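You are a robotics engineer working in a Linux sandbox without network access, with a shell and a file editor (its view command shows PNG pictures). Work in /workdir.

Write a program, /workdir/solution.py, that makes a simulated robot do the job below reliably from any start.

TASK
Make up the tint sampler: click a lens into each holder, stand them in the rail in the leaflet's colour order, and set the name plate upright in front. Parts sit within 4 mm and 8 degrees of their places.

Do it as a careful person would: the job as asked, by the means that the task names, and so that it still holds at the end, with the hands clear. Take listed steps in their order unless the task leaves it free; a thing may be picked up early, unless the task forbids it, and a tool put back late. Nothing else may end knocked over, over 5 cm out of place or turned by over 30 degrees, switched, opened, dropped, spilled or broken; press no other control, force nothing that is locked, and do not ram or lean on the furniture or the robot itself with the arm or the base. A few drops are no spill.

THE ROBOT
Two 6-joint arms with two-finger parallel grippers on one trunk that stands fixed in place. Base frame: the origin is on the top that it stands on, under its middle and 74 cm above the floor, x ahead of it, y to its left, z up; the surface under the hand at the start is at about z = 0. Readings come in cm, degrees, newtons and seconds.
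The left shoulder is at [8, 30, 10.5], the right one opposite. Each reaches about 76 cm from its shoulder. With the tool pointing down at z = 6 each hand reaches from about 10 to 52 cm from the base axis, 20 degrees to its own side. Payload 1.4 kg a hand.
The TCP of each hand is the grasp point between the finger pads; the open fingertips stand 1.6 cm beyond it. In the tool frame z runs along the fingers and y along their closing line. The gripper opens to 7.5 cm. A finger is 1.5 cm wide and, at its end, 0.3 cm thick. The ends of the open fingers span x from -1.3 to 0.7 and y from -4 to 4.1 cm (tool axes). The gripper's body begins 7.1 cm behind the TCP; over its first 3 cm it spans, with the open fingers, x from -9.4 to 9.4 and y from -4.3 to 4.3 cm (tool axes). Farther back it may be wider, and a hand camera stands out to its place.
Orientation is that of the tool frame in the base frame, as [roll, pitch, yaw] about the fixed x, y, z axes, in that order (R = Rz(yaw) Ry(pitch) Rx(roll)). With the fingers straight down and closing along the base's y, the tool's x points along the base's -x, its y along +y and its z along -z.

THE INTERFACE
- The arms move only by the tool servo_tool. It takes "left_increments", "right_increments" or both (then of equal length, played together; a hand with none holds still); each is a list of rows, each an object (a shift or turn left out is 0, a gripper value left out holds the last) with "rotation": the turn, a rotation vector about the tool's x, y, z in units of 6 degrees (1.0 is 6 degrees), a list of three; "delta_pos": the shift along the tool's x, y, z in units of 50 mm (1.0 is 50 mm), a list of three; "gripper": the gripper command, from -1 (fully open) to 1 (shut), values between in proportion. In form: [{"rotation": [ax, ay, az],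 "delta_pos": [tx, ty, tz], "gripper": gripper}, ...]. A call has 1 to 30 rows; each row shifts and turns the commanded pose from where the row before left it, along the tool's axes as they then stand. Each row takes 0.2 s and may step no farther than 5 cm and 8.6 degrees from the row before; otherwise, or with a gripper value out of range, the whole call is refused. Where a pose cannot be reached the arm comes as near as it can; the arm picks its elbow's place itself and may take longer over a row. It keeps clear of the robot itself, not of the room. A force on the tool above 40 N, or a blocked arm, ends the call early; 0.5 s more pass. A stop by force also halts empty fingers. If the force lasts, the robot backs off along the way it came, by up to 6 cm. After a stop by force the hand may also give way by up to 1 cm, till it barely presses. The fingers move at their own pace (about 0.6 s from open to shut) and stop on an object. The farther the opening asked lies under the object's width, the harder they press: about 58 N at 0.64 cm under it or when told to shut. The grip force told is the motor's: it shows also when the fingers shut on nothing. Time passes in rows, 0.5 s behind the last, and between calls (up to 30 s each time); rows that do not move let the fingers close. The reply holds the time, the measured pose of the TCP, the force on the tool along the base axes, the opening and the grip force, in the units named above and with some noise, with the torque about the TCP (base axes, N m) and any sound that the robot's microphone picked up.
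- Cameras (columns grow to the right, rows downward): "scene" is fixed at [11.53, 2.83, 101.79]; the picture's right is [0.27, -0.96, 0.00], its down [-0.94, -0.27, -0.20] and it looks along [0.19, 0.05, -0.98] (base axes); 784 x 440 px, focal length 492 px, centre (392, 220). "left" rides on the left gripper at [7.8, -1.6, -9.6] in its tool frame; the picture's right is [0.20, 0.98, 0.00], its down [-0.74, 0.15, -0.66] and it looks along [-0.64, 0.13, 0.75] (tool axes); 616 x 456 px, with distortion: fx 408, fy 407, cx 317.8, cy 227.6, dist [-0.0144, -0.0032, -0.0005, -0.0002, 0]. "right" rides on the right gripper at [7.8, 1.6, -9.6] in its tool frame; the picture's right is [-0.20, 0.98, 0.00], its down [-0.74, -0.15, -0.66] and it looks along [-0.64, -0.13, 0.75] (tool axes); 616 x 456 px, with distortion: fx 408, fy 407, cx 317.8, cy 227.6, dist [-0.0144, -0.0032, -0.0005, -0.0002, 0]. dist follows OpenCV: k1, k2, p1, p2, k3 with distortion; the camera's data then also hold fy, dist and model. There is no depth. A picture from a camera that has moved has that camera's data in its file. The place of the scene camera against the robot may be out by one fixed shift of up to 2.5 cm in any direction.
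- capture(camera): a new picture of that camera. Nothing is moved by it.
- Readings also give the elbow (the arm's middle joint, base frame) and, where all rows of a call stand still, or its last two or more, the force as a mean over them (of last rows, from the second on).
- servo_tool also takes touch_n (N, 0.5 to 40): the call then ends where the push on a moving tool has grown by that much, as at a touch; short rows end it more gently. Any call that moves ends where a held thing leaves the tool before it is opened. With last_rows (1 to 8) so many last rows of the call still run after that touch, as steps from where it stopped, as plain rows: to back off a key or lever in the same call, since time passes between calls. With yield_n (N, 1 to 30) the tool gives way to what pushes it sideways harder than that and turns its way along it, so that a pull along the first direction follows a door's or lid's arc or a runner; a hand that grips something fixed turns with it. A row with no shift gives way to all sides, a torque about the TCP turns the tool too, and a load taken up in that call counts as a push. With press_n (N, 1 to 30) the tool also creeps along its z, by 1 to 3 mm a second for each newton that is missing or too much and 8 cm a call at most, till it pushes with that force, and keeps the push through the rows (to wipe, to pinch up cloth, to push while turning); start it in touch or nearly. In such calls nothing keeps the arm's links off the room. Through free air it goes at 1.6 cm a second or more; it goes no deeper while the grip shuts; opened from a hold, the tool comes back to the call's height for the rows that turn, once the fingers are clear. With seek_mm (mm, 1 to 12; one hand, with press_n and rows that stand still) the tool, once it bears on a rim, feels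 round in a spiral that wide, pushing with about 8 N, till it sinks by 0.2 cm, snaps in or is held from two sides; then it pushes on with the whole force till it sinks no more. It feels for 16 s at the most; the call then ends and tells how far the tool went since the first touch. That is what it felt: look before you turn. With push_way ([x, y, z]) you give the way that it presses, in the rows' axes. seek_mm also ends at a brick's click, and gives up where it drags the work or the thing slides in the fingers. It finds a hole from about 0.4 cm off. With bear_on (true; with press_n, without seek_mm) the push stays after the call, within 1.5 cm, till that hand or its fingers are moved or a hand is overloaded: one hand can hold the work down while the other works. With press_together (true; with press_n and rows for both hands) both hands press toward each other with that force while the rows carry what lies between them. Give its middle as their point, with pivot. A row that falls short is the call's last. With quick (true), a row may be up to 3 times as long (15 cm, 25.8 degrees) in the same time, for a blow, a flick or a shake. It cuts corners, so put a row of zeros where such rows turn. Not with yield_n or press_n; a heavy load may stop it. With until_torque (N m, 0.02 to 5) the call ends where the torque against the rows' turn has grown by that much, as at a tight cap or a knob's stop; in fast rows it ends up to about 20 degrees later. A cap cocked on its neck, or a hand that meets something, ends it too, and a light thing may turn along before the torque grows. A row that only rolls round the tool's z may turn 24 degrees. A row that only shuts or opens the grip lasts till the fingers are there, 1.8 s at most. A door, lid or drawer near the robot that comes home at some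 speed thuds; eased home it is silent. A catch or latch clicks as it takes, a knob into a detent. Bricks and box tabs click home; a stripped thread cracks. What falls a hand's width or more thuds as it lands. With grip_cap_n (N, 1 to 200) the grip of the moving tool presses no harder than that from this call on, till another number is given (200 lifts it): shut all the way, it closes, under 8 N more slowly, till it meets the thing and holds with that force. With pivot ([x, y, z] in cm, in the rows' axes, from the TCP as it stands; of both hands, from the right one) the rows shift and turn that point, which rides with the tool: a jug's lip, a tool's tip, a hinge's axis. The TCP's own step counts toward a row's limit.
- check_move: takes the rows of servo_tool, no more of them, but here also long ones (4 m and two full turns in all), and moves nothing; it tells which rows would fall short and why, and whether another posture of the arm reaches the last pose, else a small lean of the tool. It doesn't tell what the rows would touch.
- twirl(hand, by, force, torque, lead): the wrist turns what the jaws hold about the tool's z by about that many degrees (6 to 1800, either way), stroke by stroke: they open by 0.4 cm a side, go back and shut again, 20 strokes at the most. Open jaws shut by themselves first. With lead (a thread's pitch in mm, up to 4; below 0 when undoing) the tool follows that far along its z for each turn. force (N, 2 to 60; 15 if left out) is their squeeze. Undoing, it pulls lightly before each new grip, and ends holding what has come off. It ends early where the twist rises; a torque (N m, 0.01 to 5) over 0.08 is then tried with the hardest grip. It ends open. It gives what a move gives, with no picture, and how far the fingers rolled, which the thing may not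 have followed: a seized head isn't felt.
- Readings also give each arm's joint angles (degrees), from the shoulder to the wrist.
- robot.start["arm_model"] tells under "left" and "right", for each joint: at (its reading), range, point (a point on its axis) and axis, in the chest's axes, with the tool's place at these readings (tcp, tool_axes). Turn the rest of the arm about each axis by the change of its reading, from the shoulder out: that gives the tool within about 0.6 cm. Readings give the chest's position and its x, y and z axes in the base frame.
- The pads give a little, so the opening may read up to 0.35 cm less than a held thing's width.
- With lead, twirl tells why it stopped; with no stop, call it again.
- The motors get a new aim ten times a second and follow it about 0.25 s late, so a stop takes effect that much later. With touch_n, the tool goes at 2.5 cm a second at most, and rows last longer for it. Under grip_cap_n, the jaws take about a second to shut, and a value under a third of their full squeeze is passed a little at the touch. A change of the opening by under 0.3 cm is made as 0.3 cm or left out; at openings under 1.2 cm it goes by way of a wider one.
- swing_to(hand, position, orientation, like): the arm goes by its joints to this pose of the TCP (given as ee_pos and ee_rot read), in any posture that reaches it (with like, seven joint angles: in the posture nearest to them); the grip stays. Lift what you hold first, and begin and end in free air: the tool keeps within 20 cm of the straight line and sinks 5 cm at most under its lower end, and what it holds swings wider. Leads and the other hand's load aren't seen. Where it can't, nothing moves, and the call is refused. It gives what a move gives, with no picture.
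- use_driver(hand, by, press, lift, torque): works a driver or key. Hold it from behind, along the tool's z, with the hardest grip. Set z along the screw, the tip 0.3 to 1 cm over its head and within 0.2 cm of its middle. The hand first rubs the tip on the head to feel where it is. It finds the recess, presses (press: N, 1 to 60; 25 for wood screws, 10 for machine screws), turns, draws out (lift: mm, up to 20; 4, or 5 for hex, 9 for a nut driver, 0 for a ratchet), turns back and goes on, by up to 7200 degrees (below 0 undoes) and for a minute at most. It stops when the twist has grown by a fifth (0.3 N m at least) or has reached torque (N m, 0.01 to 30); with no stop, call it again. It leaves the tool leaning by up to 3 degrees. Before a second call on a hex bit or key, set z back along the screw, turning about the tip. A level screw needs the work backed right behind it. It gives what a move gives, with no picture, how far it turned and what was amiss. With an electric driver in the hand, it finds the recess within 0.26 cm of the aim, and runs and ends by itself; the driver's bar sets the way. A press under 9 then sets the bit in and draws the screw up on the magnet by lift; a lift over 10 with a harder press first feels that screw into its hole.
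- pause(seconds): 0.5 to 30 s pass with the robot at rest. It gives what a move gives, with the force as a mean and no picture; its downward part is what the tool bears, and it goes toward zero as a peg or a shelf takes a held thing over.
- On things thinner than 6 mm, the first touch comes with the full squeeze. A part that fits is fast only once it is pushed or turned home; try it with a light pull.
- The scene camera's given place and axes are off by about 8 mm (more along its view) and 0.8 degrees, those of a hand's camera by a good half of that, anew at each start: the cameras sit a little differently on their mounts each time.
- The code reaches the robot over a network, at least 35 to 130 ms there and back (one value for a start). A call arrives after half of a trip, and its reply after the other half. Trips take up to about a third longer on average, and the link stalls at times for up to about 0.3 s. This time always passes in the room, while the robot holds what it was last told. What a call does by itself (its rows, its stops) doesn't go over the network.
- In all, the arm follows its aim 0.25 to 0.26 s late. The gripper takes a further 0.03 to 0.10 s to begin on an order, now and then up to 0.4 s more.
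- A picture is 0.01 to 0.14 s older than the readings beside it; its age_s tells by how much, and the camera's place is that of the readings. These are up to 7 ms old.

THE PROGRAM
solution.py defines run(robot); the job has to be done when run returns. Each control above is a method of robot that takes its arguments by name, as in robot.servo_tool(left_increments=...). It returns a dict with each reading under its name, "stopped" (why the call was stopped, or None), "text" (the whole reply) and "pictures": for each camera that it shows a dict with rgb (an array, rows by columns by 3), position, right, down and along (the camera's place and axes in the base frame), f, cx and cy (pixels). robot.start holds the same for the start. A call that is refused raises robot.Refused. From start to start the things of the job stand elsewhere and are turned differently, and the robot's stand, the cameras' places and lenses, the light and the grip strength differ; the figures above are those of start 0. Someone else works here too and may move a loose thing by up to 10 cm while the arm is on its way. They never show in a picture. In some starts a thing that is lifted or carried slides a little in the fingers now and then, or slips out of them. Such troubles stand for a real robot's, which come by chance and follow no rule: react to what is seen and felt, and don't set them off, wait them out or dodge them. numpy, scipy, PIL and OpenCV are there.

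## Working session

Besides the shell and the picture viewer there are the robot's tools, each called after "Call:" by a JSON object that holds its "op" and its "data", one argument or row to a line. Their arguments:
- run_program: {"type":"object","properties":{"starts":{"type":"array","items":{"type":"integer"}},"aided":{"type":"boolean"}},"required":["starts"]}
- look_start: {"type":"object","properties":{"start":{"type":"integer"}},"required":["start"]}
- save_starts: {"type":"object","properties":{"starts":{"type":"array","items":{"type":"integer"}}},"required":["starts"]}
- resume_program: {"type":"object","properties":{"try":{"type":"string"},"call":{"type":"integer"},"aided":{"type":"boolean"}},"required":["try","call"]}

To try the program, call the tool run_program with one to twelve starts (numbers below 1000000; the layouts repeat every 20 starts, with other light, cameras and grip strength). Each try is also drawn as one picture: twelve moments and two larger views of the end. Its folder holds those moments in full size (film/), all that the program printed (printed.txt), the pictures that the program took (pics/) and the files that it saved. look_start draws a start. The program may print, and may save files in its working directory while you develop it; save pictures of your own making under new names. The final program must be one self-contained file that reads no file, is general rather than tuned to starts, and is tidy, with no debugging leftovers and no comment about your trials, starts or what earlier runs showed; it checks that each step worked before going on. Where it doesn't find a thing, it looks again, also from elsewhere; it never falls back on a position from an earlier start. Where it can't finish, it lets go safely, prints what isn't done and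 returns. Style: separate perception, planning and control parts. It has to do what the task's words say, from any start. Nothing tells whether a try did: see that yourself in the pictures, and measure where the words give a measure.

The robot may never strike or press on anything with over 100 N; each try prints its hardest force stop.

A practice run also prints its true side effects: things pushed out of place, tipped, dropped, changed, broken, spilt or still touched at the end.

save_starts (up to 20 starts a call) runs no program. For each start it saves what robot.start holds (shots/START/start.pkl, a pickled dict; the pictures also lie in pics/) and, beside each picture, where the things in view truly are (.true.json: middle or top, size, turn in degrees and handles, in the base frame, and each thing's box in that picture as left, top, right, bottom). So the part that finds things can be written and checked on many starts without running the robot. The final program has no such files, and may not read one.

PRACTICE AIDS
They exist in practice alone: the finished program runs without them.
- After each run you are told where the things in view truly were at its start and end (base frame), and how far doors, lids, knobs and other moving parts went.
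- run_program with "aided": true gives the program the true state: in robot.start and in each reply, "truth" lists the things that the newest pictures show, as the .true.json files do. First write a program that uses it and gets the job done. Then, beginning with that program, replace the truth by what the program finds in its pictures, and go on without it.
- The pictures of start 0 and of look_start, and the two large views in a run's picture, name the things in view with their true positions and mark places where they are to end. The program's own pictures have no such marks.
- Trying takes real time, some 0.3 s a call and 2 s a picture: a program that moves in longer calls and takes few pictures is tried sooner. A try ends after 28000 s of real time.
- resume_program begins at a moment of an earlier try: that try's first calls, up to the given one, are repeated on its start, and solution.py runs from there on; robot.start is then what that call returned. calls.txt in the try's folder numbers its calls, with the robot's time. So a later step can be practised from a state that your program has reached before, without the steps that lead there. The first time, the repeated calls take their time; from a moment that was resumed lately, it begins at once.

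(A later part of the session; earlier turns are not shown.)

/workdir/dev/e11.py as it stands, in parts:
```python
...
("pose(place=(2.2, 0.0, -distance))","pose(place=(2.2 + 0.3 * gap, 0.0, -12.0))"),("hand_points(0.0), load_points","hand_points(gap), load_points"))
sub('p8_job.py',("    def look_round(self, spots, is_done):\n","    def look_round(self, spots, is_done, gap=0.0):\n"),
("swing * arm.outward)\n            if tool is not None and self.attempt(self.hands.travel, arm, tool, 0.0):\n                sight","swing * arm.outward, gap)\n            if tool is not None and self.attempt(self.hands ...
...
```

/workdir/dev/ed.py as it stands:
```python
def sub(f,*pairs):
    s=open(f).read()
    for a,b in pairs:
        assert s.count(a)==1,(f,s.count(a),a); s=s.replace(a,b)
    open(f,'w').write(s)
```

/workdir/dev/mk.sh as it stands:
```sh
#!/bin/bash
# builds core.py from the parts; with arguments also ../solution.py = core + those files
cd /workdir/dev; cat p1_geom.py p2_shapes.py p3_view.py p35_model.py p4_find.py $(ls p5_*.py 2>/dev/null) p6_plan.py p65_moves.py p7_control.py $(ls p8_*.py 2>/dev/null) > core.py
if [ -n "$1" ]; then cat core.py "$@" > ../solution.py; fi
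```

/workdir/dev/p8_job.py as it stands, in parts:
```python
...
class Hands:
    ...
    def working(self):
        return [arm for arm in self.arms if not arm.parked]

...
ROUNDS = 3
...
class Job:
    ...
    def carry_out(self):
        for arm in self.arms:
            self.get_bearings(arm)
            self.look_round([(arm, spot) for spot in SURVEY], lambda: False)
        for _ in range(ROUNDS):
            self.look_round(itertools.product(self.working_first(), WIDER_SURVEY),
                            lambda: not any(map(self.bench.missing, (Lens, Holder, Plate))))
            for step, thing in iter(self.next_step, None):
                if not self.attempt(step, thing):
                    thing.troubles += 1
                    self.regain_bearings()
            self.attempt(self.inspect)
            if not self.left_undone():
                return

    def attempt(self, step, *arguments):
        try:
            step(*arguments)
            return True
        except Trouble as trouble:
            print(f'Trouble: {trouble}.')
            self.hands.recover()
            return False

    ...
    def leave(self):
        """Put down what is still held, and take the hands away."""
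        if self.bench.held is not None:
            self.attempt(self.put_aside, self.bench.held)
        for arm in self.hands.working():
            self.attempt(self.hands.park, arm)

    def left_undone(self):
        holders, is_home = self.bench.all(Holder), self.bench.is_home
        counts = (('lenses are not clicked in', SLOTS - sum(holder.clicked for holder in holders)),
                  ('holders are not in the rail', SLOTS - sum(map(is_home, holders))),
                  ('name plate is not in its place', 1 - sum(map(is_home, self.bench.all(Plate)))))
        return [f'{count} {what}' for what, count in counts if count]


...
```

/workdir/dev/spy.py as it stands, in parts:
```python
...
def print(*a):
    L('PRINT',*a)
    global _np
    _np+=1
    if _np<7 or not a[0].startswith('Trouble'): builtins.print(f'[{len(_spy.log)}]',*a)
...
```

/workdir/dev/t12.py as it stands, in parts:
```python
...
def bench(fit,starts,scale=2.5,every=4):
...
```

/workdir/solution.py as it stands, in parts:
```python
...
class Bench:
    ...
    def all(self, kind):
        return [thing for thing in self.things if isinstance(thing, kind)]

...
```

Call:
{"op": "run_program", "data": {
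  "starts": [1010,1011,1012,1013,1014,1015,1016,1017,1018,1019]
}}

```text
start 1010: the program ran to its end; ended at 936 s after 592 calls; force stops 0; side effects: none; picture: runs/034_start1010/film.png
truly, at the start (base frame, cm): black lens holder middle [28.7, 24.0, 1.3], turned 75.0 degrees; black lens holder middle [28.7, 14.0, 1.3], turned -94.0 degrees; black lens holder middle [28.7, 5.3, 1.3], turned -88.0 degrees; black lens holder middle [28.7, -3.0, 1.3], turned -90.0 degrees; black lens holder middle [28.7, -11.3, 1.3], turned -93.0 degrees; black lens holder middle [28.7, -20.0, 1.3], turned -86.0 degrees; black lens holder middle [28.7, -28.1, 1.3], turned -92.0 degrees; cream name plate middle [28.5, -37.5, 2.6], turned 0.0 degrees; yellow lens middle [46.0, 31.5, 2.3], turned -90.0 degrees; orange lens middle [46.0, -30.0, 2.3], turned -90.0 degrees; pink lens middle [38.5, 24.0, 2.3], turned -90.0 degrees; purple lens middle [38.5, -37.5, 2.3], turned -90.0 degrees; blue lens middle [46.0, 24.0, 2.3], turned -90.0 degrees; green lens middle [38.5, -30.0, 2.3], turned -90.0 degrees; grey lens middle [38.5, 31.5, 2.3], turned -90.0 degrees; oak sample stand middle [43.5, -3.0, 3.5], turned -90.0 degrees
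truly, at the end (base frame, cm): black lens holder middle [46.5, -20.4, 7.4], turned -90.0 degrees; black lens holder middle [46.5, 14.4, 7.4], turned -90.0 degrees; black lens holder middle [46.5, 2.8, 7.4], turned -90.0 degrees; black lens holder middle [46.5, -8.8, 7.4], turned -90.0 degrees; black lens holder middle [46.5, 8.6, 7.4], turned -90.0 degrees; black lens holder middle [46.5, -14.6, 7.4], turned -90.0 degrees; black lens holder middle [46.5, -3.0, 7.4], turned -90.0 degrees; cream name plate middle [39.5, -3.0, 4.2], turned 90.0 degrees; yellow lens middle [48.2, 14.4, 9.5], turned -115.0 degrees; orange lens middle [48.2, 8.6, 9.5], turned -57.0 degrees; pink lens middle [48.2, 2.8, 9.5], turned -118.0 degrees; purple lens middle [48.2, -3.0, 9.5], turned -73.0 degrees; blue lens middle [48.2, -8.8, 9.5], turned -126.0 degrees; green lens middle [48.2, -14.6, 9.5], turned -75.0 degrees; grey lens middle [48.2, -20.4, 9.5], turned 86.0 degrees; lens sample board middle [36.0, -3.0, 1.1], turned -90.0 degrees
Trouble: the name plate does not go into its slot.
The tint sampler is made up.

start 1011: the program ran to its end; ended at 818 s after 510 calls; force stops 0; side effects: none; picture: runs/034_start1011/film.png
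truly, at the start (base frame, cm): black lens holder middle [23.7, 22.1, 1.3], turned -87.0 degrees; black lens holder middle [23.7, 14.0, 1.3], turned -94.0 degrees; black lens holder middle [23.7, 5.3, 1.3], turned -88.0 degrees; black lens holder middle [23.7, -3.0, 1.3], turned -90.0 degrees; black lens holder middle [23.7, -20.0, 1.3], turned -86.0 degrees; black lens holder middle [23.7, -28.1, 1.3], turned -92.0 degrees; cream name plate middle [23.5, -37.5, 2.6], turned 0.0 degrees; yellow lens middle [41.0, 31.5, 2.3], turned -90.0 degrees; orange lens middle [41.0, -30.0, 2.3], turned -90.0 degrees; pink lens middle [33.5, 24.0, 2.3], turned -90.0 degrees; purple lens middle [33.5, -37.5, 2.3], turned -90.0 degrees; blue lens middle [41.0, 24.0, 2.3], turned -90.0 degrees; green lens middle [33.5, -30.0, 2.3], turned -90.0 degrees; grey lens middle [33.5, 31.5, 2.3], turned -90.0 degrees; oak sample stand middle [38.5, -3.0, 3.5], turned -90.0 degrees; lens sample board middle [31.0, -3.0, 1.1], turned -90.0 degrees
truly, at the end (base frame, cm): black lens holder middle [41.5, 2.8, 7.4], turned -90.0 degrees; black lens holder middle [41.5, 14.4, 7.4], turned -90.0 degrees; black lens holder middle [41.5, -8.8, 7.4], turned -90.0 degrees; black lens holder middle [41.5, -20.4, 7.4], turned -90.0 degrees; black lens holder middle [41.5, -14.6, 7.4], turned -90.0 degrees; black lens holder middle [41.5, -3.0, 7.4], turned -90.0 degrees; black lens holder middle [41.5, 8.6, 7.4], turned -90.0 degrees; cream name plate middle [34.6, -3.1, 4.2], turned 90.0 degrees; yellow lens middle [43.3, 14.4, 9.5], turned -120.0 degrees; orange lens middle [43.3, 8.6, 9.5], turned -85.0 degrees; pink lens middle [43.3, 2.8, 9.5], turned -99.0 degrees; purple lens middle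 [43.3, -3.0, 9.5], turned -61.0 degrees; blue lens middle [43.3, -8.8, 9.5], turned -124.0 degrees; green lens middle [43.3, -14.6, 9.5], turned -54.0 degrees; grey lens middle [43.3, -20.4, 9.5], turned -143.0 degrees; lens sample board middle [31.0, -3.0, 1.1], turned -90.0 degrees
The tint sampler is made up.

start 1012: the program ran to its end; ended at 922 s after 611 calls; force stops 0; side effects: none; picture: runs/034_start1012/film.png
truly, at the start (base frame, cm): black lens holder middle [27.5, 18.2, 1.3], turned 117.0 degrees; black lens holder middle [28.7, 9.0, 1.3], turned -94.0 degrees; black lens holder middle [28.7, 0.3, 1.3], turned -88.0 degrees; black lens holder middle [28.7, -8.0, 1.3], turned -90.0 degrees; black lens holder middle [28.7, -16.3, 1.3], turned -93.0 degrees; black lens holder middle [28.7, -25.0, 1.3], turned -86.0 degrees; black lens holder middle [28.7, -33.1, 1.3], turned -92.0 degrees; cream name plate middle [28.5, -42.5, 2.6], turned 0.0 degrees; yellow lens middle [46.0, 26.5, 2.3], turned -90.0 degrees; orange lens middle [46.0, -35.0, 2.3], turned -90.0 degrees; pink lens middle [38.5, 19.0, 2.3], turned -90.0 degrees; purple lens middle [38.5, -42.5, 2.3], turned -90.0 degrees; blue lens middle [46.0, 19.0, 2.3], turned -90.0 degrees; green lens middle [38.5, -35.0, 2.3], turned -90.0 degrees; grey lens middle [38.5, 26.5, 2.3], turned -90.0 degrees; oak sample stand middle [43.5, -8.0, 3.5], turned -90.0 degrees
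truly, at the end (base frame, cm): black lens holder middle [46.5, -2.2, 7.4], turned -90.0 degrees; black lens holder middle [46.5, 9.4, 7.4], turned -90.0 degrees; black lens holder middle [46.5, -25.4, 7.4], turned -90.0 degrees; black lens holder middle [46.5, -13.8, 7.4], turned -90.0 degrees; black lens holder middle [46.5, -8.0, 7.4], turned -90.0 degrees; black lens holder middle [46.5, 3.6, 7.4], turned -90.0 degrees; black lens holder middle [46.5, -19.6, 7.4], turned -90.0 degrees; cream name plate middle [39.5, -8.0, 4.2], turned 90.0 degrees; yellow lens middle [48.2, 9.4, 9.5], turned -113.0 degrees; orange lens middle [48.2, 3.6, 9.5], turned -78.0 degrees; pink lens middle [48.2, -2.1, 9.5], turned 54.0 degrees; purple lens middle [48.2, -8.0, 9.5], turned -46.0 degrees; blue lens middle [48.2, -13.8, 9.5], turned -120.0 degrees; green lens middle [48.3, -19.6, 9.5], turned -87.0 degrees; grey lens middle [48.3, -25.4, 9.5], turned -124.0 degrees; lens sample board middle [36.0, -8.0, 1.1], turned -90.0 degrees
The tint sampler is made up.

start 1013: the program ran to its end; ended at 985 s after 641 calls; force stops 0; side effects: none; picture: runs/034_start1013/film.png
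truly, at the start (base frame, cm): black lens holder middle [28.7, 14.0, 1.3], turned -94.0 degrees; black lens holder middle [28.7, 5.3, 1.3], turned -88.0 degrees; black lens holder middle [28.7, -3.0, 1.3], turned -90.0 degrees; black lens holder middle [28.7, -11.3, 1.3], turned -93.0 degrees; black lens holder middle [28.7, -20.0, 1.3], turned -86.0 degrees; black lens holder middle [28.7, -28.1, 1.3], turned -92.0 degrees; cream name plate middle [28.5, -37.5, 2.6], turned 0.0 degrees; yellow lens middle [46.0, 31.5, 2.3], turned -90.0 degrees; orange lens middle [46.0, -30.0, 2.3], turned -90.0 degrees; pink lens middle [38.5, 24.0, 2.3], turned -90.0 degrees; purple lens middle [38.5, -37.5, 2.3], turned -90.0 degrees; blue lens middle [46.0, 24.0, 2.3], turned -90.0 degrees; green lens middle [38.5, -30.0, 2.3], turned -90.0 degrees; grey lens middle [38.5, 31.5, 2.3], turned -90.0 degrees; oak sample stand middle [43.5, -3.0, 3.5], turned -90.0 degrees; lens sample board middle [36.0, -3.0, 1.1], turned -90.0 degrees
truly, at the end (base frame, cm): black lens holder middle [46.5, 2.8, 7.4], turned -90.0 degrees; black lens holder middle [46.5, -8.8, 7.4], turned -90.0 degrees; black lens holder middle [46.5, 14.4, 7.4], turned -90.0 degrees; black lens holder middle [46.5, -20.4, 7.4], turned -90.0 degrees; black lens holder middle [46.5, 8.6, 7.4], turned -90.0 degrees; black lens holder middle [46.5, -14.6, 7.4], turned -90.0 degrees; black lens holder middle [46.5, -3.0, 7.4], turned -90.0 degrees; cream name plate middle [39.5, -3.1, 4.2], turned 90.0 degrees; yellow lens middle [48.2, 14.4, 9.5], turned -130.0 degrees; orange lens middle [48.2, 8.6, 9.5], turned -59.0 degrees; pink lens middle [48.2, 2.8, 9.5], turned -97.0 degrees; purple lens middle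 [48.2, -3.0, 9.5], turned -74.0 degrees; blue lens middle [48.2, -8.8, 9.5], turned -105.0 degrees; green lens middle [48.2, -14.6, 9.5], turned -76.0 degrees; grey lens middle [48.2, -20.4, 9.5], turned -136.0 degrees; lens sample board middle [36.0, -3.0, 1.1], turned -90.0 degrees
Trouble: the right camera does not show what was expected.
Trouble: the right camera does not show what was expected.
The tint sampler is made up.

start 1014: the program ran to its end; ended at 886 s after 577 calls; force stops 0; side effects: none; picture: runs/034_start1014/film.png
truly, at the start (base frame, cm): black lens holder middle [28.7, 17.1, 1.3], turned -87.0 degrees; black lens holder middle [28.7, 9.0, 1.3], turned -94.0 degrees; black lens holder middle [28.7, 0.3, 1.3], turned -88.0 degrees; black lens holder middle [28.7, -8.0, 1.3], turned -90.0 degrees; black lens holder middle [28.7, -16.3, 1.3], turned -93.0 degrees; black lens holder middle [28.7, -25.0, 1.3], turned -86.0 degrees; black lens holder middle [28.7, -33.1, 1.3], turned -92.0 degrees; cream name plate middle [28.5, -42.5, 2.6], turned 0.0 degrees; yellow lens middle [46.0, 26.5, 2.3], turned -90.0 degrees; orange lens middle [46.0, -35.0, 2.3], turned -90.0 degrees; pink lens middle [38.5, 19.0, 2.3], turned -90.0 degrees; purple lens middle [38.5, -42.5, 2.3], turned -90.0 degrees; blue lens middle [46.0, 19.0, 2.3], turned -90.0 degrees; green lens middle [38.5, -35.0, 2.3], turned -90.0 degrees; grey lens middle [38.5, 26.5, 2.3], turned -90.0 degrees; oak sample stand middle [43.5, -8.0, 3.5], turned -90.0 degrees
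truly, at the end (base frame, cm): black lens holder middle [46.5, 9.4, 7.4], turned -90.0 degrees; black lens holder middle [46.5, -2.2, 7.4], turned -90.0 degrees; black lens holder middle [46.5, -25.4, 7.4], turned -90.0 degrees; black lens holder middle [46.5, -13.8, 7.4], turned -90.0 degrees; black lens holder middle [46.5, 3.6, 7.4], turned -90.0 degrees; black lens holder middle [46.5, -8.0, 7.4], turned -90.0 degrees; black lens holder middle [46.5, -19.6, 7.4], turned -90.0 degrees; cream name plate middle [39.5, -8.1, 4.2], turned 90.0 degrees; yellow lens middle [48.2, 9.4, 9.5], turned -108.0 degrees; orange lens middle [48.2, 3.6, 9.5], turned -57.0 degrees; pink lens middle [48.2, -2.2, 9.5], turned -103.0 degrees; purple lens middle [48.2, -8.0, 9.5], turned -66.0 degrees; blue lens middle [48.2, -13.8, 9.5], turned -125.0 degrees; green lens middle [48.2, -19.6, 9.5], turned -87.0 degrees; grey lens middle [48.2, -25.4, 9.5], turned -127.0 degrees; lens sample board middle [36.0, -8.0, 1.1], turned -90.0 degrees
Trouble: the holder does not go into its slot.
The tint sampler is made up.

start 1015: the program ran to its end; ended at 928 s after 597 calls; force stops 0; side effects: none; picture: runs/034_start1015/film.png
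truly, at the start (base frame, cm): black lens holder middle [23.7, 22.1, 1.3], turned -87.0 degrees; black lens holder middle [23.7, 14.0, 1.3], turned -94.0 degrees; black lens holder middle [23.7, 5.3, 1.3], turned -88.0 degrees; black lens holder middle [23.7, -11.3, 1.3], turned -93.0 degrees; black lens holder middle [23.7, -20.0, 1.3], turned -86.0 degrees; black lens holder middle [23.7, -28.1, 1.3], turned -92.0 degrees; cream name plate middle [23.5, -37.5, 2.6], turned 0.0 degrees; yellow lens middle [41.0, 31.5, 2.3], turned -90.0 degrees; orange lens middle [41.0, -30.0, 2.3], turned -90.0 degrees; pink lens middle [33.5, 24.0, 2.3], turned -90.0 degrees; purple lens middle [33.5, -37.5, 2.3], turned -90.0 degrees; blue lens middle [41.0, 24.0, 2.3], turned -90.0 degrees; green lens middle [33.5, -30.0, 2.3], turned -90.0 degrees; grey lens middle [33.5, 31.5, 2.3], turned -90.0 degrees; oak sample stand middle [38.5, -3.0, 3.5], turned -90.0 degrees; lens sample board middle [31.0, -3.0, 1.1], turned -90.0 degrees
truly, at the end (base frame, cm): black lens holder middle [41.5, 14.4, 7.4], turned -90.0 degrees; black lens holder middle [41.5, 2.8, 7.4], turned -90.0 degrees; black lens holder middle [41.5, -20.4, 7.4], turned -90.0 degrees; black lens holder middle [41.5, -8.8, 7.4], turned -90.0 degrees; black lens holder middle [41.5, -14.6, 7.4], turned -90.0 degrees; black lens holder middle [41.5, -3.0, 7.4], turned -90.0 degrees; black lens holder middle [41.5, 8.6, 7.4], turned -90.0 degrees; cream name plate middle [34.5, -3.0, 4.2], turned 90.0 degrees; yellow lens middle [43.3, 14.4, 9.5], turned -108.0 degrees; orange lens middle [43.3, 8.6, 9.5], turned -84.0 degrees; pink lens middle [43.3, 2.8, 9.5], turned -106.0 degrees; purple lens middle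 [43.3, -3.0, 9.5], turned -61.0 degrees; blue lens middle [43.3, -8.8, 9.5], turned -130.0 degrees; green lens middle [43.2, -14.6, 9.5], turned -53.0 degrees; grey lens middle [43.2, -20.4, 9.5], turned -138.0 degrees; lens sample board middle [31.0, -3.0, 1.1], turned -90.0 degrees
The tint sampler is made up.

start 1016: the program ran to its end; ended at 833 s after 524 calls; force stops 0; side effects: none; picture: runs/034_start1016/film.png
truly, at the start (base frame, cm): black lens holder middle [28.7, 22.1, 1.3], turned -87.0 degrees; black lens holder middle [28.7, 14.0, 1.3], turned -94.0 degrees; black lens holder middle [28.7, 5.3, 1.3], turned -88.0 degrees; black lens holder middle [28.7, -3.0, 1.3], turned -90.0 degrees; black lens holder middle [28.7, -20.0, 1.3], turned -86.0 degrees; black lens holder middle [28.7, -28.1, 1.3], turned -92.0 degrees; cream name plate middle [28.5, -37.5, 2.6], turned 0.0 degrees; yellow lens middle [46.0, 31.5, 2.3], turned -90.0 degrees; orange lens middle [46.0, -30.0, 2.3], turned -90.0 degrees; pink lens middle [38.5, 24.0, 2.3], turned -90.0 degrees; purple lens middle [38.5, -37.5, 2.3], turned -90.0 degrees; blue lens middle [46.0, 24.0, 2.3], turned -90.0 degrees; green lens middle [38.5, -30.0, 2.3], turned -90.0 degrees; grey lens middle [38.5, 31.5, 2.3], turned -90.0 degrees; oak sample stand middle [43.5, -3.0, 3.5], turned -90.0 degrees; lens sample board middle [36.0, -3.0, 1.1], turned -90.0 degrees
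truly, at the end (base frame, cm): black lens holder middle [46.5, 2.8, 7.4], turned -90.0 degrees; black lens holder middle [46.5, 14.4, 7.4], turned -90.0 degrees; black lens holder middle [46.5, -20.4, 7.4], turned -90.0 degrees; black lens holder middle [46.5, -8.8, 7.4], turned -90.0 degrees; black lens holder middle [46.5, 8.6, 7.4], turned -90.0 degrees; black lens holder middle [46.5, -14.6, 7.4], turned -90.0 degrees; black lens holder middle [46.5, -3.0, 7.4], turned -90.0 degrees; cream name plate middle [39.5, -3.1, 4.2], turned 90.0 degrees; yellow lens middle [48.2, 14.4, 9.5], turned -115.0 degrees; orange lens middle [48.2, 8.6, 9.5], turned -57.0 degrees; pink lens middle [48.2, 2.8, 9.5], turned -97.0 degrees; purple lens middle [48.2, -3.0, 9.5], turned -76.0 degrees; blue lens middle [48.2, -8.8, 9.5], turned -127.0 degrees; green lens middle [48.2, -14.6, 9.5], turned -76.0 degrees; grey lens middle [48.2, -20.4, 9.5], turned -133.0 degrees; lens sample board middle [36.0, -3.0, 1.1], turned -90.0 degrees
The tint sampler is made up.

start 1017: the program ran to its end; ended at 1032 s after 695 calls; force stops 0; side effects: none; picture: runs/034_start1017/film.png
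truly, at the start (base frame, cm): black lens holder middle [30.7, 28.3, 1.3], turned 122.0 degrees; black lens holder middle [28.7, 19.0, 1.3], turned -94.0 degrees; black lens holder middle [28.7, 10.3, 1.3], turned -88.0 degrees; black lens holder middle [28.7, 2.0, 1.3], turned -90.0 degrees; black lens holder middle [28.7, -6.3, 1.3], turned -93.0 degrees; black lens holder middle [28.7, -15.0, 1.3], turned -86.0 degrees; black lens holder middle [28.7, -23.1, 1.3], turned -92.0 degrees; cream name plate middle [28.5, -32.5, 2.6], turned 0.0 degrees; yellow lens middle [46.0, 36.5, 2.3], turned -90.0 degrees; orange lens middle [46.0, -25.0, 2.3], turned -90.0 degrees; pink lens middle [38.5, 29.0, 2.3], turned -90.0 degrees; purple lens middle [38.5, -32.5, 2.3], turned -90.0 degrees; blue lens middle [46.0, 29.0, 2.3], turned -90.0 degrees; green lens middle [38.5, -25.0, 2.3], turned -90.0 degrees; grey lens middle [38.5, 36.5, 2.3], turned -90.0 degrees; oak sample stand middle [43.5, 2.0, 3.5], turned -90.0 degrees
truly, at the end (base frame, cm): black lens holder middle [46.5, -3.7, 7.4], turned -90.0 degrees; black lens holder middle [46.5, 19.4, 7.4], turned -90.0 degrees; black lens holder middle [46.5, 7.8, 7.4], turned -90.0 degrees; black lens holder middle [46.5, -15.4, 7.4], turned -90.0 degrees; black lens holder middle [46.5, 13.6, 7.4], turned -90.0 degrees; black lens holder middle [46.5, 2.0, 7.4], turned -90.0 degrees; black lens holder middle [46.5, -9.6, 7.4], turned -90.0 degrees; cream name plate middle [39.5, 2.0, 4.2], turned 90.0 degrees; yellow lens middle [48.2, 19.4, 9.5], turned -112.0 degrees; orange lens middle [48.2, 13.6, 9.5], turned -59.0 degrees; pink lens middle [48.2, 7.8, 9.5], turned -120.0 degrees; purple lens middle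 [48.2, 2.0, 9.5], turned -65.0 degrees; blue lens middle [48.2, -3.7, 9.5], turned 60.0 degrees; green lens middle [48.2, -9.6, 9.5], turned -83.0 degrees; grey lens middle [48.2, -15.4, 9.5], turned -141.0 degrees; lens sample board middle [36.0, 2.0, 1.1], turned -90.0 degrees
The tint sampler is made up.

start 1018: the program ran to its end; ended at 936 s after 635 calls; force stops 0; side effects: none; picture: runs/034_start1018/film.png
truly, at the start (base frame, cm): black lens holder middle [23.7, 17.1, 1.3], turned -87.0 degrees; black lens holder middle [23.7, 9.0, 1.3], turned -94.0 degrees; black lens holder middle [23.7, 0.3, 1.3], turned -88.0 degrees; black lens holder middle [23.7, -8.0, 1.3], turned -90.0 degrees; black lens holder middle [23.7, -25.0, 1.3], turned -86.0 degrees; black lens holder middle [23.7, -33.1, 1.3], turned -92.0 degrees; cream name plate middle [23.5, -42.5, 2.6], turned 0.0 degrees; yellow lens middle [41.0, 26.5, 2.3], turned -90.0 degrees; orange lens middle [41.0, -35.0, 2.3], turned -90.0 degrees; purple lens middle [33.5, -42.5, 2.3], turned -90.0 degrees; blue lens middle [41.0, 19.0, 2.3], turned -90.0 degrees; green lens middle [33.5, -35.0, 2.3], turned -90.0 degrees; grey lens middle [33.5, 26.5, 2.3], turned -90.0 degrees; oak sample stand middle [38.5, -8.0, 3.5], turned -90.0 degrees; lens sample board middle [31.0, -8.0, 1.1], turned -90.0 degrees; tint sampler leaflet middle [60.4, -5.2, 13.3], turned -92.0 degrees
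truly, at the end (base frame, cm): black lens holder middle [41.5, -2.2, 7.4], turned -90.0 degrees; black lens holder middle [41.5, 9.4, 7.4], turned -90.0 degrees; black lens holder middle [41.5, -25.4, 7.4], turned -90.0 degrees; black lens holder middle [41.5, -13.8, 7.4], turned -90.0 degrees; black lens holder middle [41.5, -19.6, 7.4], turned -90.0 degrees; black lens holder middle [41.5, -8.0, 7.4], turned -90.0 degrees; black lens holder middle [41.5, 3.6, 7.4], turned -90.0 degrees; cream name plate middle [34.5, -8.1, 4.2], turned 90.0 degrees; yellow lens middle [43.2, 9.4, 9.5], turned -120.0 degrees; orange lens middle [43.2, 3.6, 9.5], turned -89.0 degrees; pink lens middle [43.2, -2.2, 9.5], turned -100.0 degrees; purple lens middle [43.2, -8.0, 9.5], turned -65.0 degrees; blue lens middle [43.3, -13.8, 9.5], turned -128.0 degrees; green lens middle [43.3, -19.6, 9.5], turned -54.0 degrees; grey lens middle [43.3, -25.4, 9.5], turned -134.0 degrees; lens sample board middle [31.0, -8.0, 1.1], turned -90.0 degrees
Trouble: the holder has slid in the fingers.
Trouble: the name plate is not seen to be home.
The tint sampler is made up.

start 1019: the program ran to its end; ended at 983 s after 618 calls; force stops 0; side effects: none; picture: runs/034_start1019/film.png
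truly, at the start (base frame, cm): black lens holder middle [23.7, 22.1, 1.3], turned -87.0 degrees; black lens holder middle [23.7, 14.0, 1.3], turned -94.0 degrees; black lens holder middle [23.7, 5.3, 1.3], turned -88.0 degrees; black lens holder middle [23.7, -3.0, 1.3], turned -90.0 degrees; black lens holder middle [23.7, -11.3, 1.3], turned -93.0 degrees; black lens holder middle [23.7, -28.1, 1.3], turned -92.0 degrees; cream name plate middle [23.5, -37.5, 2.6], turned 0.0 degrees; yellow lens middle [41.0, 31.5, 2.3], turned -90.0 degrees; orange lens middle [41.0, -30.0, 2.3], turned -90.0 degrees; pink lens middle [33.5, 24.0, 2.3], turned -90.0 degrees; purple lens middle [33.5, -37.5, 2.3], turned -90.0 degrees; blue lens middle [41.0, 24.0, 2.3], turned -90.0 degrees; green lens middle [33.5, -30.0, 2.3], turned -90.0 degrees; grey lens middle [33.5, 31.5, 2.3], turned -90.0 degrees; tint sampler leaflet middle [58.4, -9.4, 13.3], turned -92.0 degrees; oak sample stand middle [38.5, -3.0, 3.5], turned -90.0 degrees
truly, at the end (base frame, cm): black lens holder middle [41.5, 14.4, 7.4], turned -90.0 degrees; black lens holder middle [41.5, 2.8, 7.4], turned -90.0 degrees; black lens holder middle [41.5, -20.4, 7.4], turned -90.0 degrees; black lens holder middle [41.5, -8.8, 7.4], turned -90.0 degrees; black lens holder middle [41.5, -3.0, 7.4], turned -90.0 degrees; black lens holder middle [41.5, -14.6, 7.4], turned -90.0 degrees; black lens holder middle [41.5, 8.6, 7.4], turned -90.0 degrees; cream name plate middle [34.5, -3.0, 4.2], turned 90.0 degrees; yellow lens middle [43.2, 14.4, 9.5], turned -109.0 degrees; orange lens middle [43.2, 8.6, 9.5], turned -85.0 degrees; pink lens middle [43.2, 2.8, 9.5], turned -107.0 degrees; purple lens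 middle [43.3, -3.0, 9.5], turned -37.0 degrees; blue lens middle [43.3, -8.8, 9.5], turned -129.0 degrees; green lens middle [43.3, -14.6, 9.5], turned -73.0 degrees; grey lens middle [43.3, -20.4, 9.5], turned -136.0 degrees; lens sample board middle [31.0, -3.0, 1.1], turned -90.0 degrees
Trouble: the right arm stopped: stopped in row 8 (right hand): the held thing left the tool; the commanded pose is now the measured one.
Trouble: the holder has slid in the fingers.
The tint sampler is made up.
```

```bash
cd /workdir; for r in 033_start1007 034_start1019; do echo == $r; ls runs/$r/pics | grep png | sed -n '1,3p;$p'; ls runs/$r/pics | grep -c png; awk '{d=$2-p; p=$2; if (d>7) print $0, "gap", d}' runs/$r/calls.txt | tr '\n' ';'; echo; done; cat runs/034_start1019/pics/$(ls runs/034_start1019/pics | grep json | sed -n 50p) | cut -c1-600
```

```text
== 033_start1007
000_left.png
000_right.png
000_scene.png
696_left.png
142
23 49.0 s servo_tool gap 8.2;48 107.1 s servo_tool gap 13.8;300 549.8 s servo_tool gap 35.3;579 978.9 s servo_tool gap 9.2;635 1065.5 s servo_tool gap 7.1;
== 034_start1019
000_left.png
000_right.png
000_scene.png
671_left.png
133
48 102.1 s servo_tool gap 12.9;232 383.3 s servo_tool gap 7.1;530 835.0 s servo_tool gap 7.4;569 899.4 s servo_tool gap 7.3;
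{"position": [18.65, 16.8, 13.11], "right": [0.4485, 0.8934, -0.0253], "down": [0.6648, -0.3146, 0.6776], "along": [0.5974, -0.3208, -0.735], "f": 408.0, "cx": 317.8, "cy": 227.6, "fy": 407.0, "dist": [-0.0144, -0.0032, -0.0005, -0.0002, 0], "model": "radial", "age_s": 0.035}
```

```bash
cd /workdir; python3 - <<'E'
import glob,os,json,numpy as np
from PIL import Image,ImageDraw
def pics(r): return sorted(glob.glob(f'runs/{r}/pics/*_[lr]*.png'))
def sheet(fs,name,cols,w=308):
    h=int(w*456/616); im=Image.new('RGB',(cols*w,-(-len(fs)//cols)*h))
    for i,f in enumerate(fs):
        t=Image.open(f).convert('RGB').resize((w,h)); ImageDraw.Draw(t).text((3,3),os.path.basename(f),fill=(255,0,0)); im.paste(t,(i%cols*w,i//cols*h))
    im.save(name)
n=lambda f:int(os.path.basename(f)[:3])
a=[f for f in pics('033_start1007') if 285<n(f)<345]
print([n(f) for f in a])
sheet(a[:12],'dev/m1.png',4)
print([(n(f),os.path.basename(f)[4]) for f in pics('034_start1019')])
E
```

```text
[288, 292, 298, 300, 304, 306, 312, 322, 324, 326, 329, 331, 333, 336, 338, 341]
[(0, 'l'), (0, 'r'), (3, 'r'), (6, 'r'), (9, 'r'), (11, 'r'), (14, 'r'), (17, 'r'), (20, 'r'), (23, 'r'), (25, 'r'), (28, 'r'), (33, 'l'), (36, 'l'), (39, 'l'), (41, 'l'), (44, 'l'), (47, 'l'), (50, 'l'), (52, 'l'), (55, 'l'), (58, 'l'), (60, 'l'), (64, 'r'), (69, 'r'), (75, 'r'), (87, 'r'), (93, 'r'), (96, 'r'), (100, 'r'), (104, 'l'), (109, 'l'), (115, 'l'), (122, 'l'), (128, 'l'), (133, 'l'), (138, 'l'), (142, 'r'), (145, 'r'), (151, 'r'), (158, 'r'), (164, 'r'), (166, 'r'), (169, 'r'), (173, 'l'), (177, 'l'), (183, 'l'), (189, 'l'), (192, 'l'), (198, 'l'), (200, 'l'), (204, 'l'), (207, 'l'), (210, 'l'), (215, 'l'), (225, 'l'), (230, 'l'), (234, 'l'), (237, 'l'), (239, 'l'), (245, 'l'), (250, 'l'), (257, 'l'), (262, 'l'),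 (264, 'l'), (267, 'l'), (271, 'r'), (276, 'r'), (281, 'r'), (285, 'r'), (290, 'r'), (292, 'r'), (295, 'r'), (297, 'r'), (302, 'r'), (307, 'r'), (323, 'r'), (328, 'r'), (339, 'r'), (342, 'l'), (348, 'l'), (354, 'l'), (362, 'l'), (370, 'l'), (381, 'l'), (384, 'r'), (388, 'r'), (394, 'r'), (399, 'r'), (401, 'r'), (411, 'r'), (415, 'l'), (419, 'l'), (424, 'l'), (437, 'l'), (450, 'l'), (460, 'l'), (464, 'r'), (469, 'r'), (478, 'r'), (480, 'r'), (487, 'r'), (492, 'r'), (497, 'r'), (502, 'r'), (509, 'r'), (521, 'r'), (524, 'l'), (529, 'l'), (535, 'l'), (554, 'l'), (565, 'l'), (568, 'l'), (580, 'l'), (584, 'r'), (589, 'r'), (596, 'r'), (610, 'r'), (620, 'r'), (623, 'r'), (628, 'r'), (633, 'r'), (644, 'r'), (646, 'r'), (655, 'r'), (657, 'r'), (660, 'r'), (662, 'r'), (664, 'r'), (667, 'l'), (669, 'l'), (671, 'l')]
```

View /workdir/dev/m1.png

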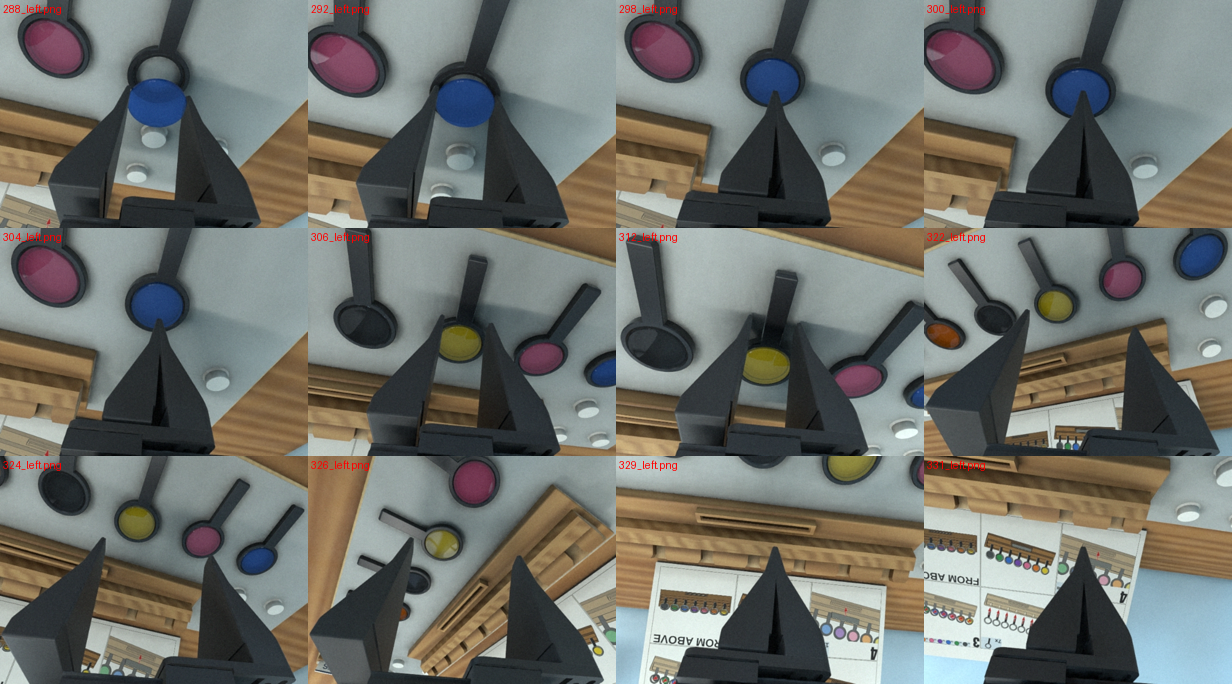

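```bash
cd /workdir; python3 - <<'E'
import glob,os
from PIL import Image,ImageDraw
r='034_start1019'
fs=sorted(glob.glob(f'runs/{r}/pics/*_[lr]*.png'))
n=lambda f:int(os.path.basename(f)[:3])
def sheet(fs,name,cols,w=308,rot=False):
    h=int(w*456/616); im=Image.new('RGB',(cols*w,-(-len(fs)//cols)*h))
    for i,f in enumerate(fs):
        t=Image.open(f).convert('RGB').resize((w,h)); t=t.rotate(180) if rot else t; ImageDraw.Draw(t).text((3,3),os.path.basename(f),fill=(255,0,0)); im.paste(t,(i%cols*w,i//cols*h))
    im.save(name)
sheet([f for f in fs if n(f) in (464,469,478,480,487,492,497,502,509,521,589,596)],'dev/m1.png',4)
sheet([f for f in fs if n(f) in (60,660,664,667)],'dev/m2.png',2,616,True)
E
```

```text
(no output)
```

View /workdir/dev/m1.png

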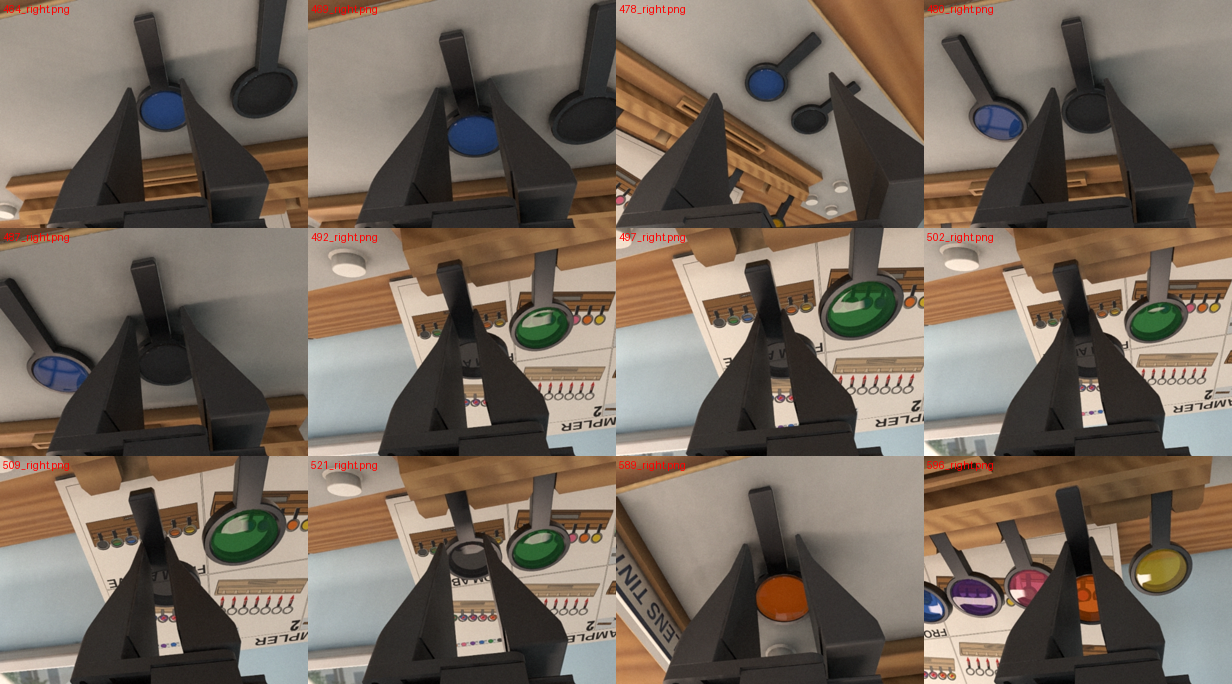

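View /workdir/dev/m2.png

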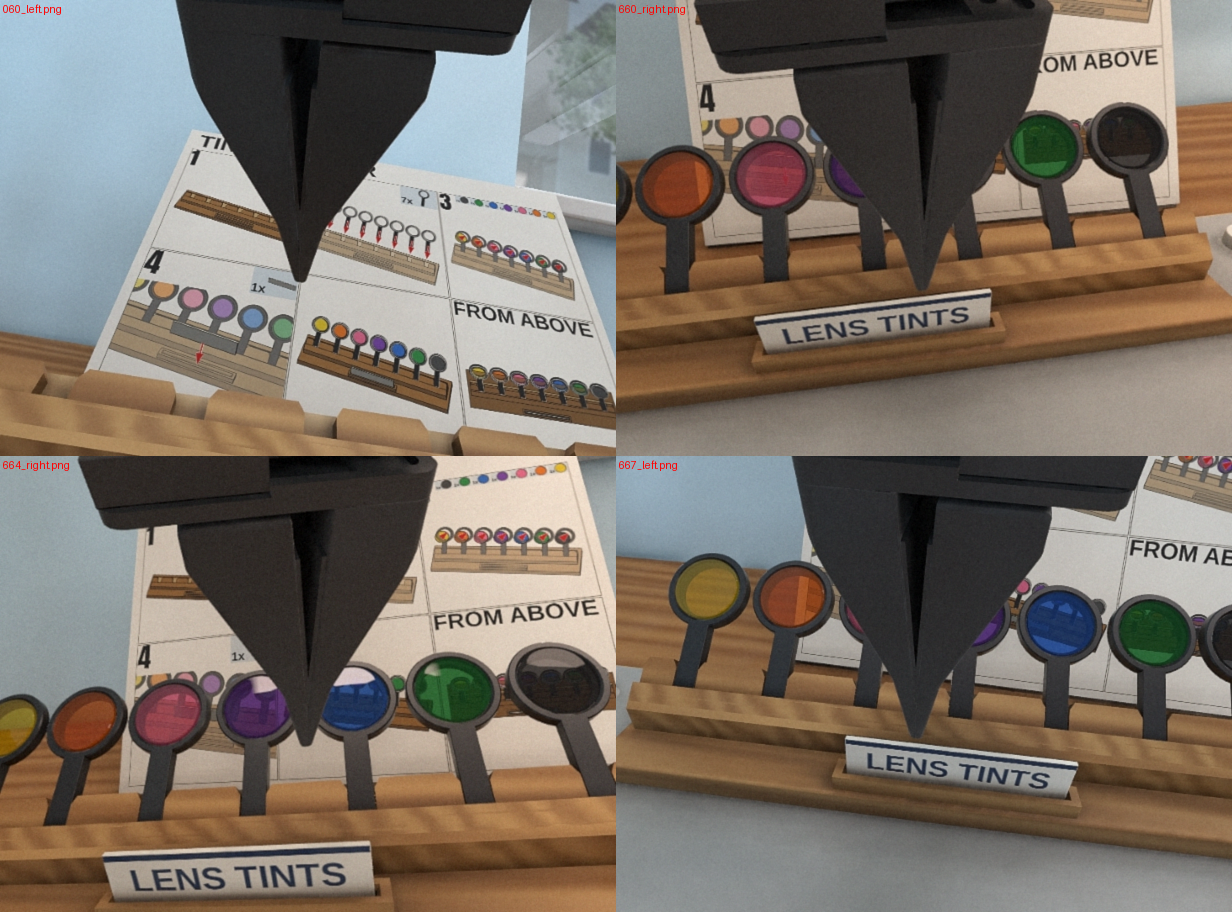

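```bash
cd /workdir/dev; python3 - <<'E'
from ed import sub
sub('p8_job.py',
("""    def attempt(self, step, *arguments):
        try:
            step(*arguments)
            return True
        except Trouble as trouble:
""","""    def attempt(self, step, *arguments):
        \"\"\"Do a step and tell whether it worked.  A fit that breaks down counts as a trouble like any other.\"\"\"
        try:
            step(*arguments)
            return True
        except (Trouble, ValueError) as trouble:
"""),
("""        if self.bench.held is not None:
            self.attempt(self.put_aside, self.bench.held)
        for arm in self.hands.working():
""","""        for _ in range(ROUNDS):
            if self.bench.held is not None:
                self.attempt(self.put_aside, self.bench.held)
        for arm in self.hands.working():
"""),
("""                  ('name plate is not in its place', 1 - sum(map(is_home, self.bench.all(Plate)))))
""","""                  ('name plate is not in its place', 1 - sum(map(is_home, self.bench.all(Plate)))),
                  ('part could not be laid down safely', int(self.bench.held is not None)))
"""))
E
./mk.sh /dev/null; awk 'length>120{print FILENAME": "FNR": "length}' ../solution.py; diff ../bak032/solution_033.py ../solution.py; python3 -c "import numpy as np; print(issubclass(np.linalg.LinAlgError,ValueError))"
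```

```text
2467a2468
>         """Do a step and tell whether it worked.  A fit that breaks down counts as a trouble like any other."""
2471c2472
<         except Trouble as trouble:
---
>         except (Trouble, ValueError) as trouble:
2635,2636c2636,2638
<         if self.bench.held is not None:
<             self.attempt(self.put_aside, self.bench.held)
---
>         for _ in range(ROUNDS):
>             if self.bench.held is not None:
>                 self.attempt(self.put_aside, self.bench.held)
2644c2646,2647
<                   ('name plate is not in its place', 1 - sum(map(is_home, self.bench.all(Plate)))))
---
>                   ('name plate is not in its place', 1 - sum(map(is_home, self.bench.all(Plate)))),
>                   ('part could not be laid down safely', int(self.bench.held is not None)))
True
```

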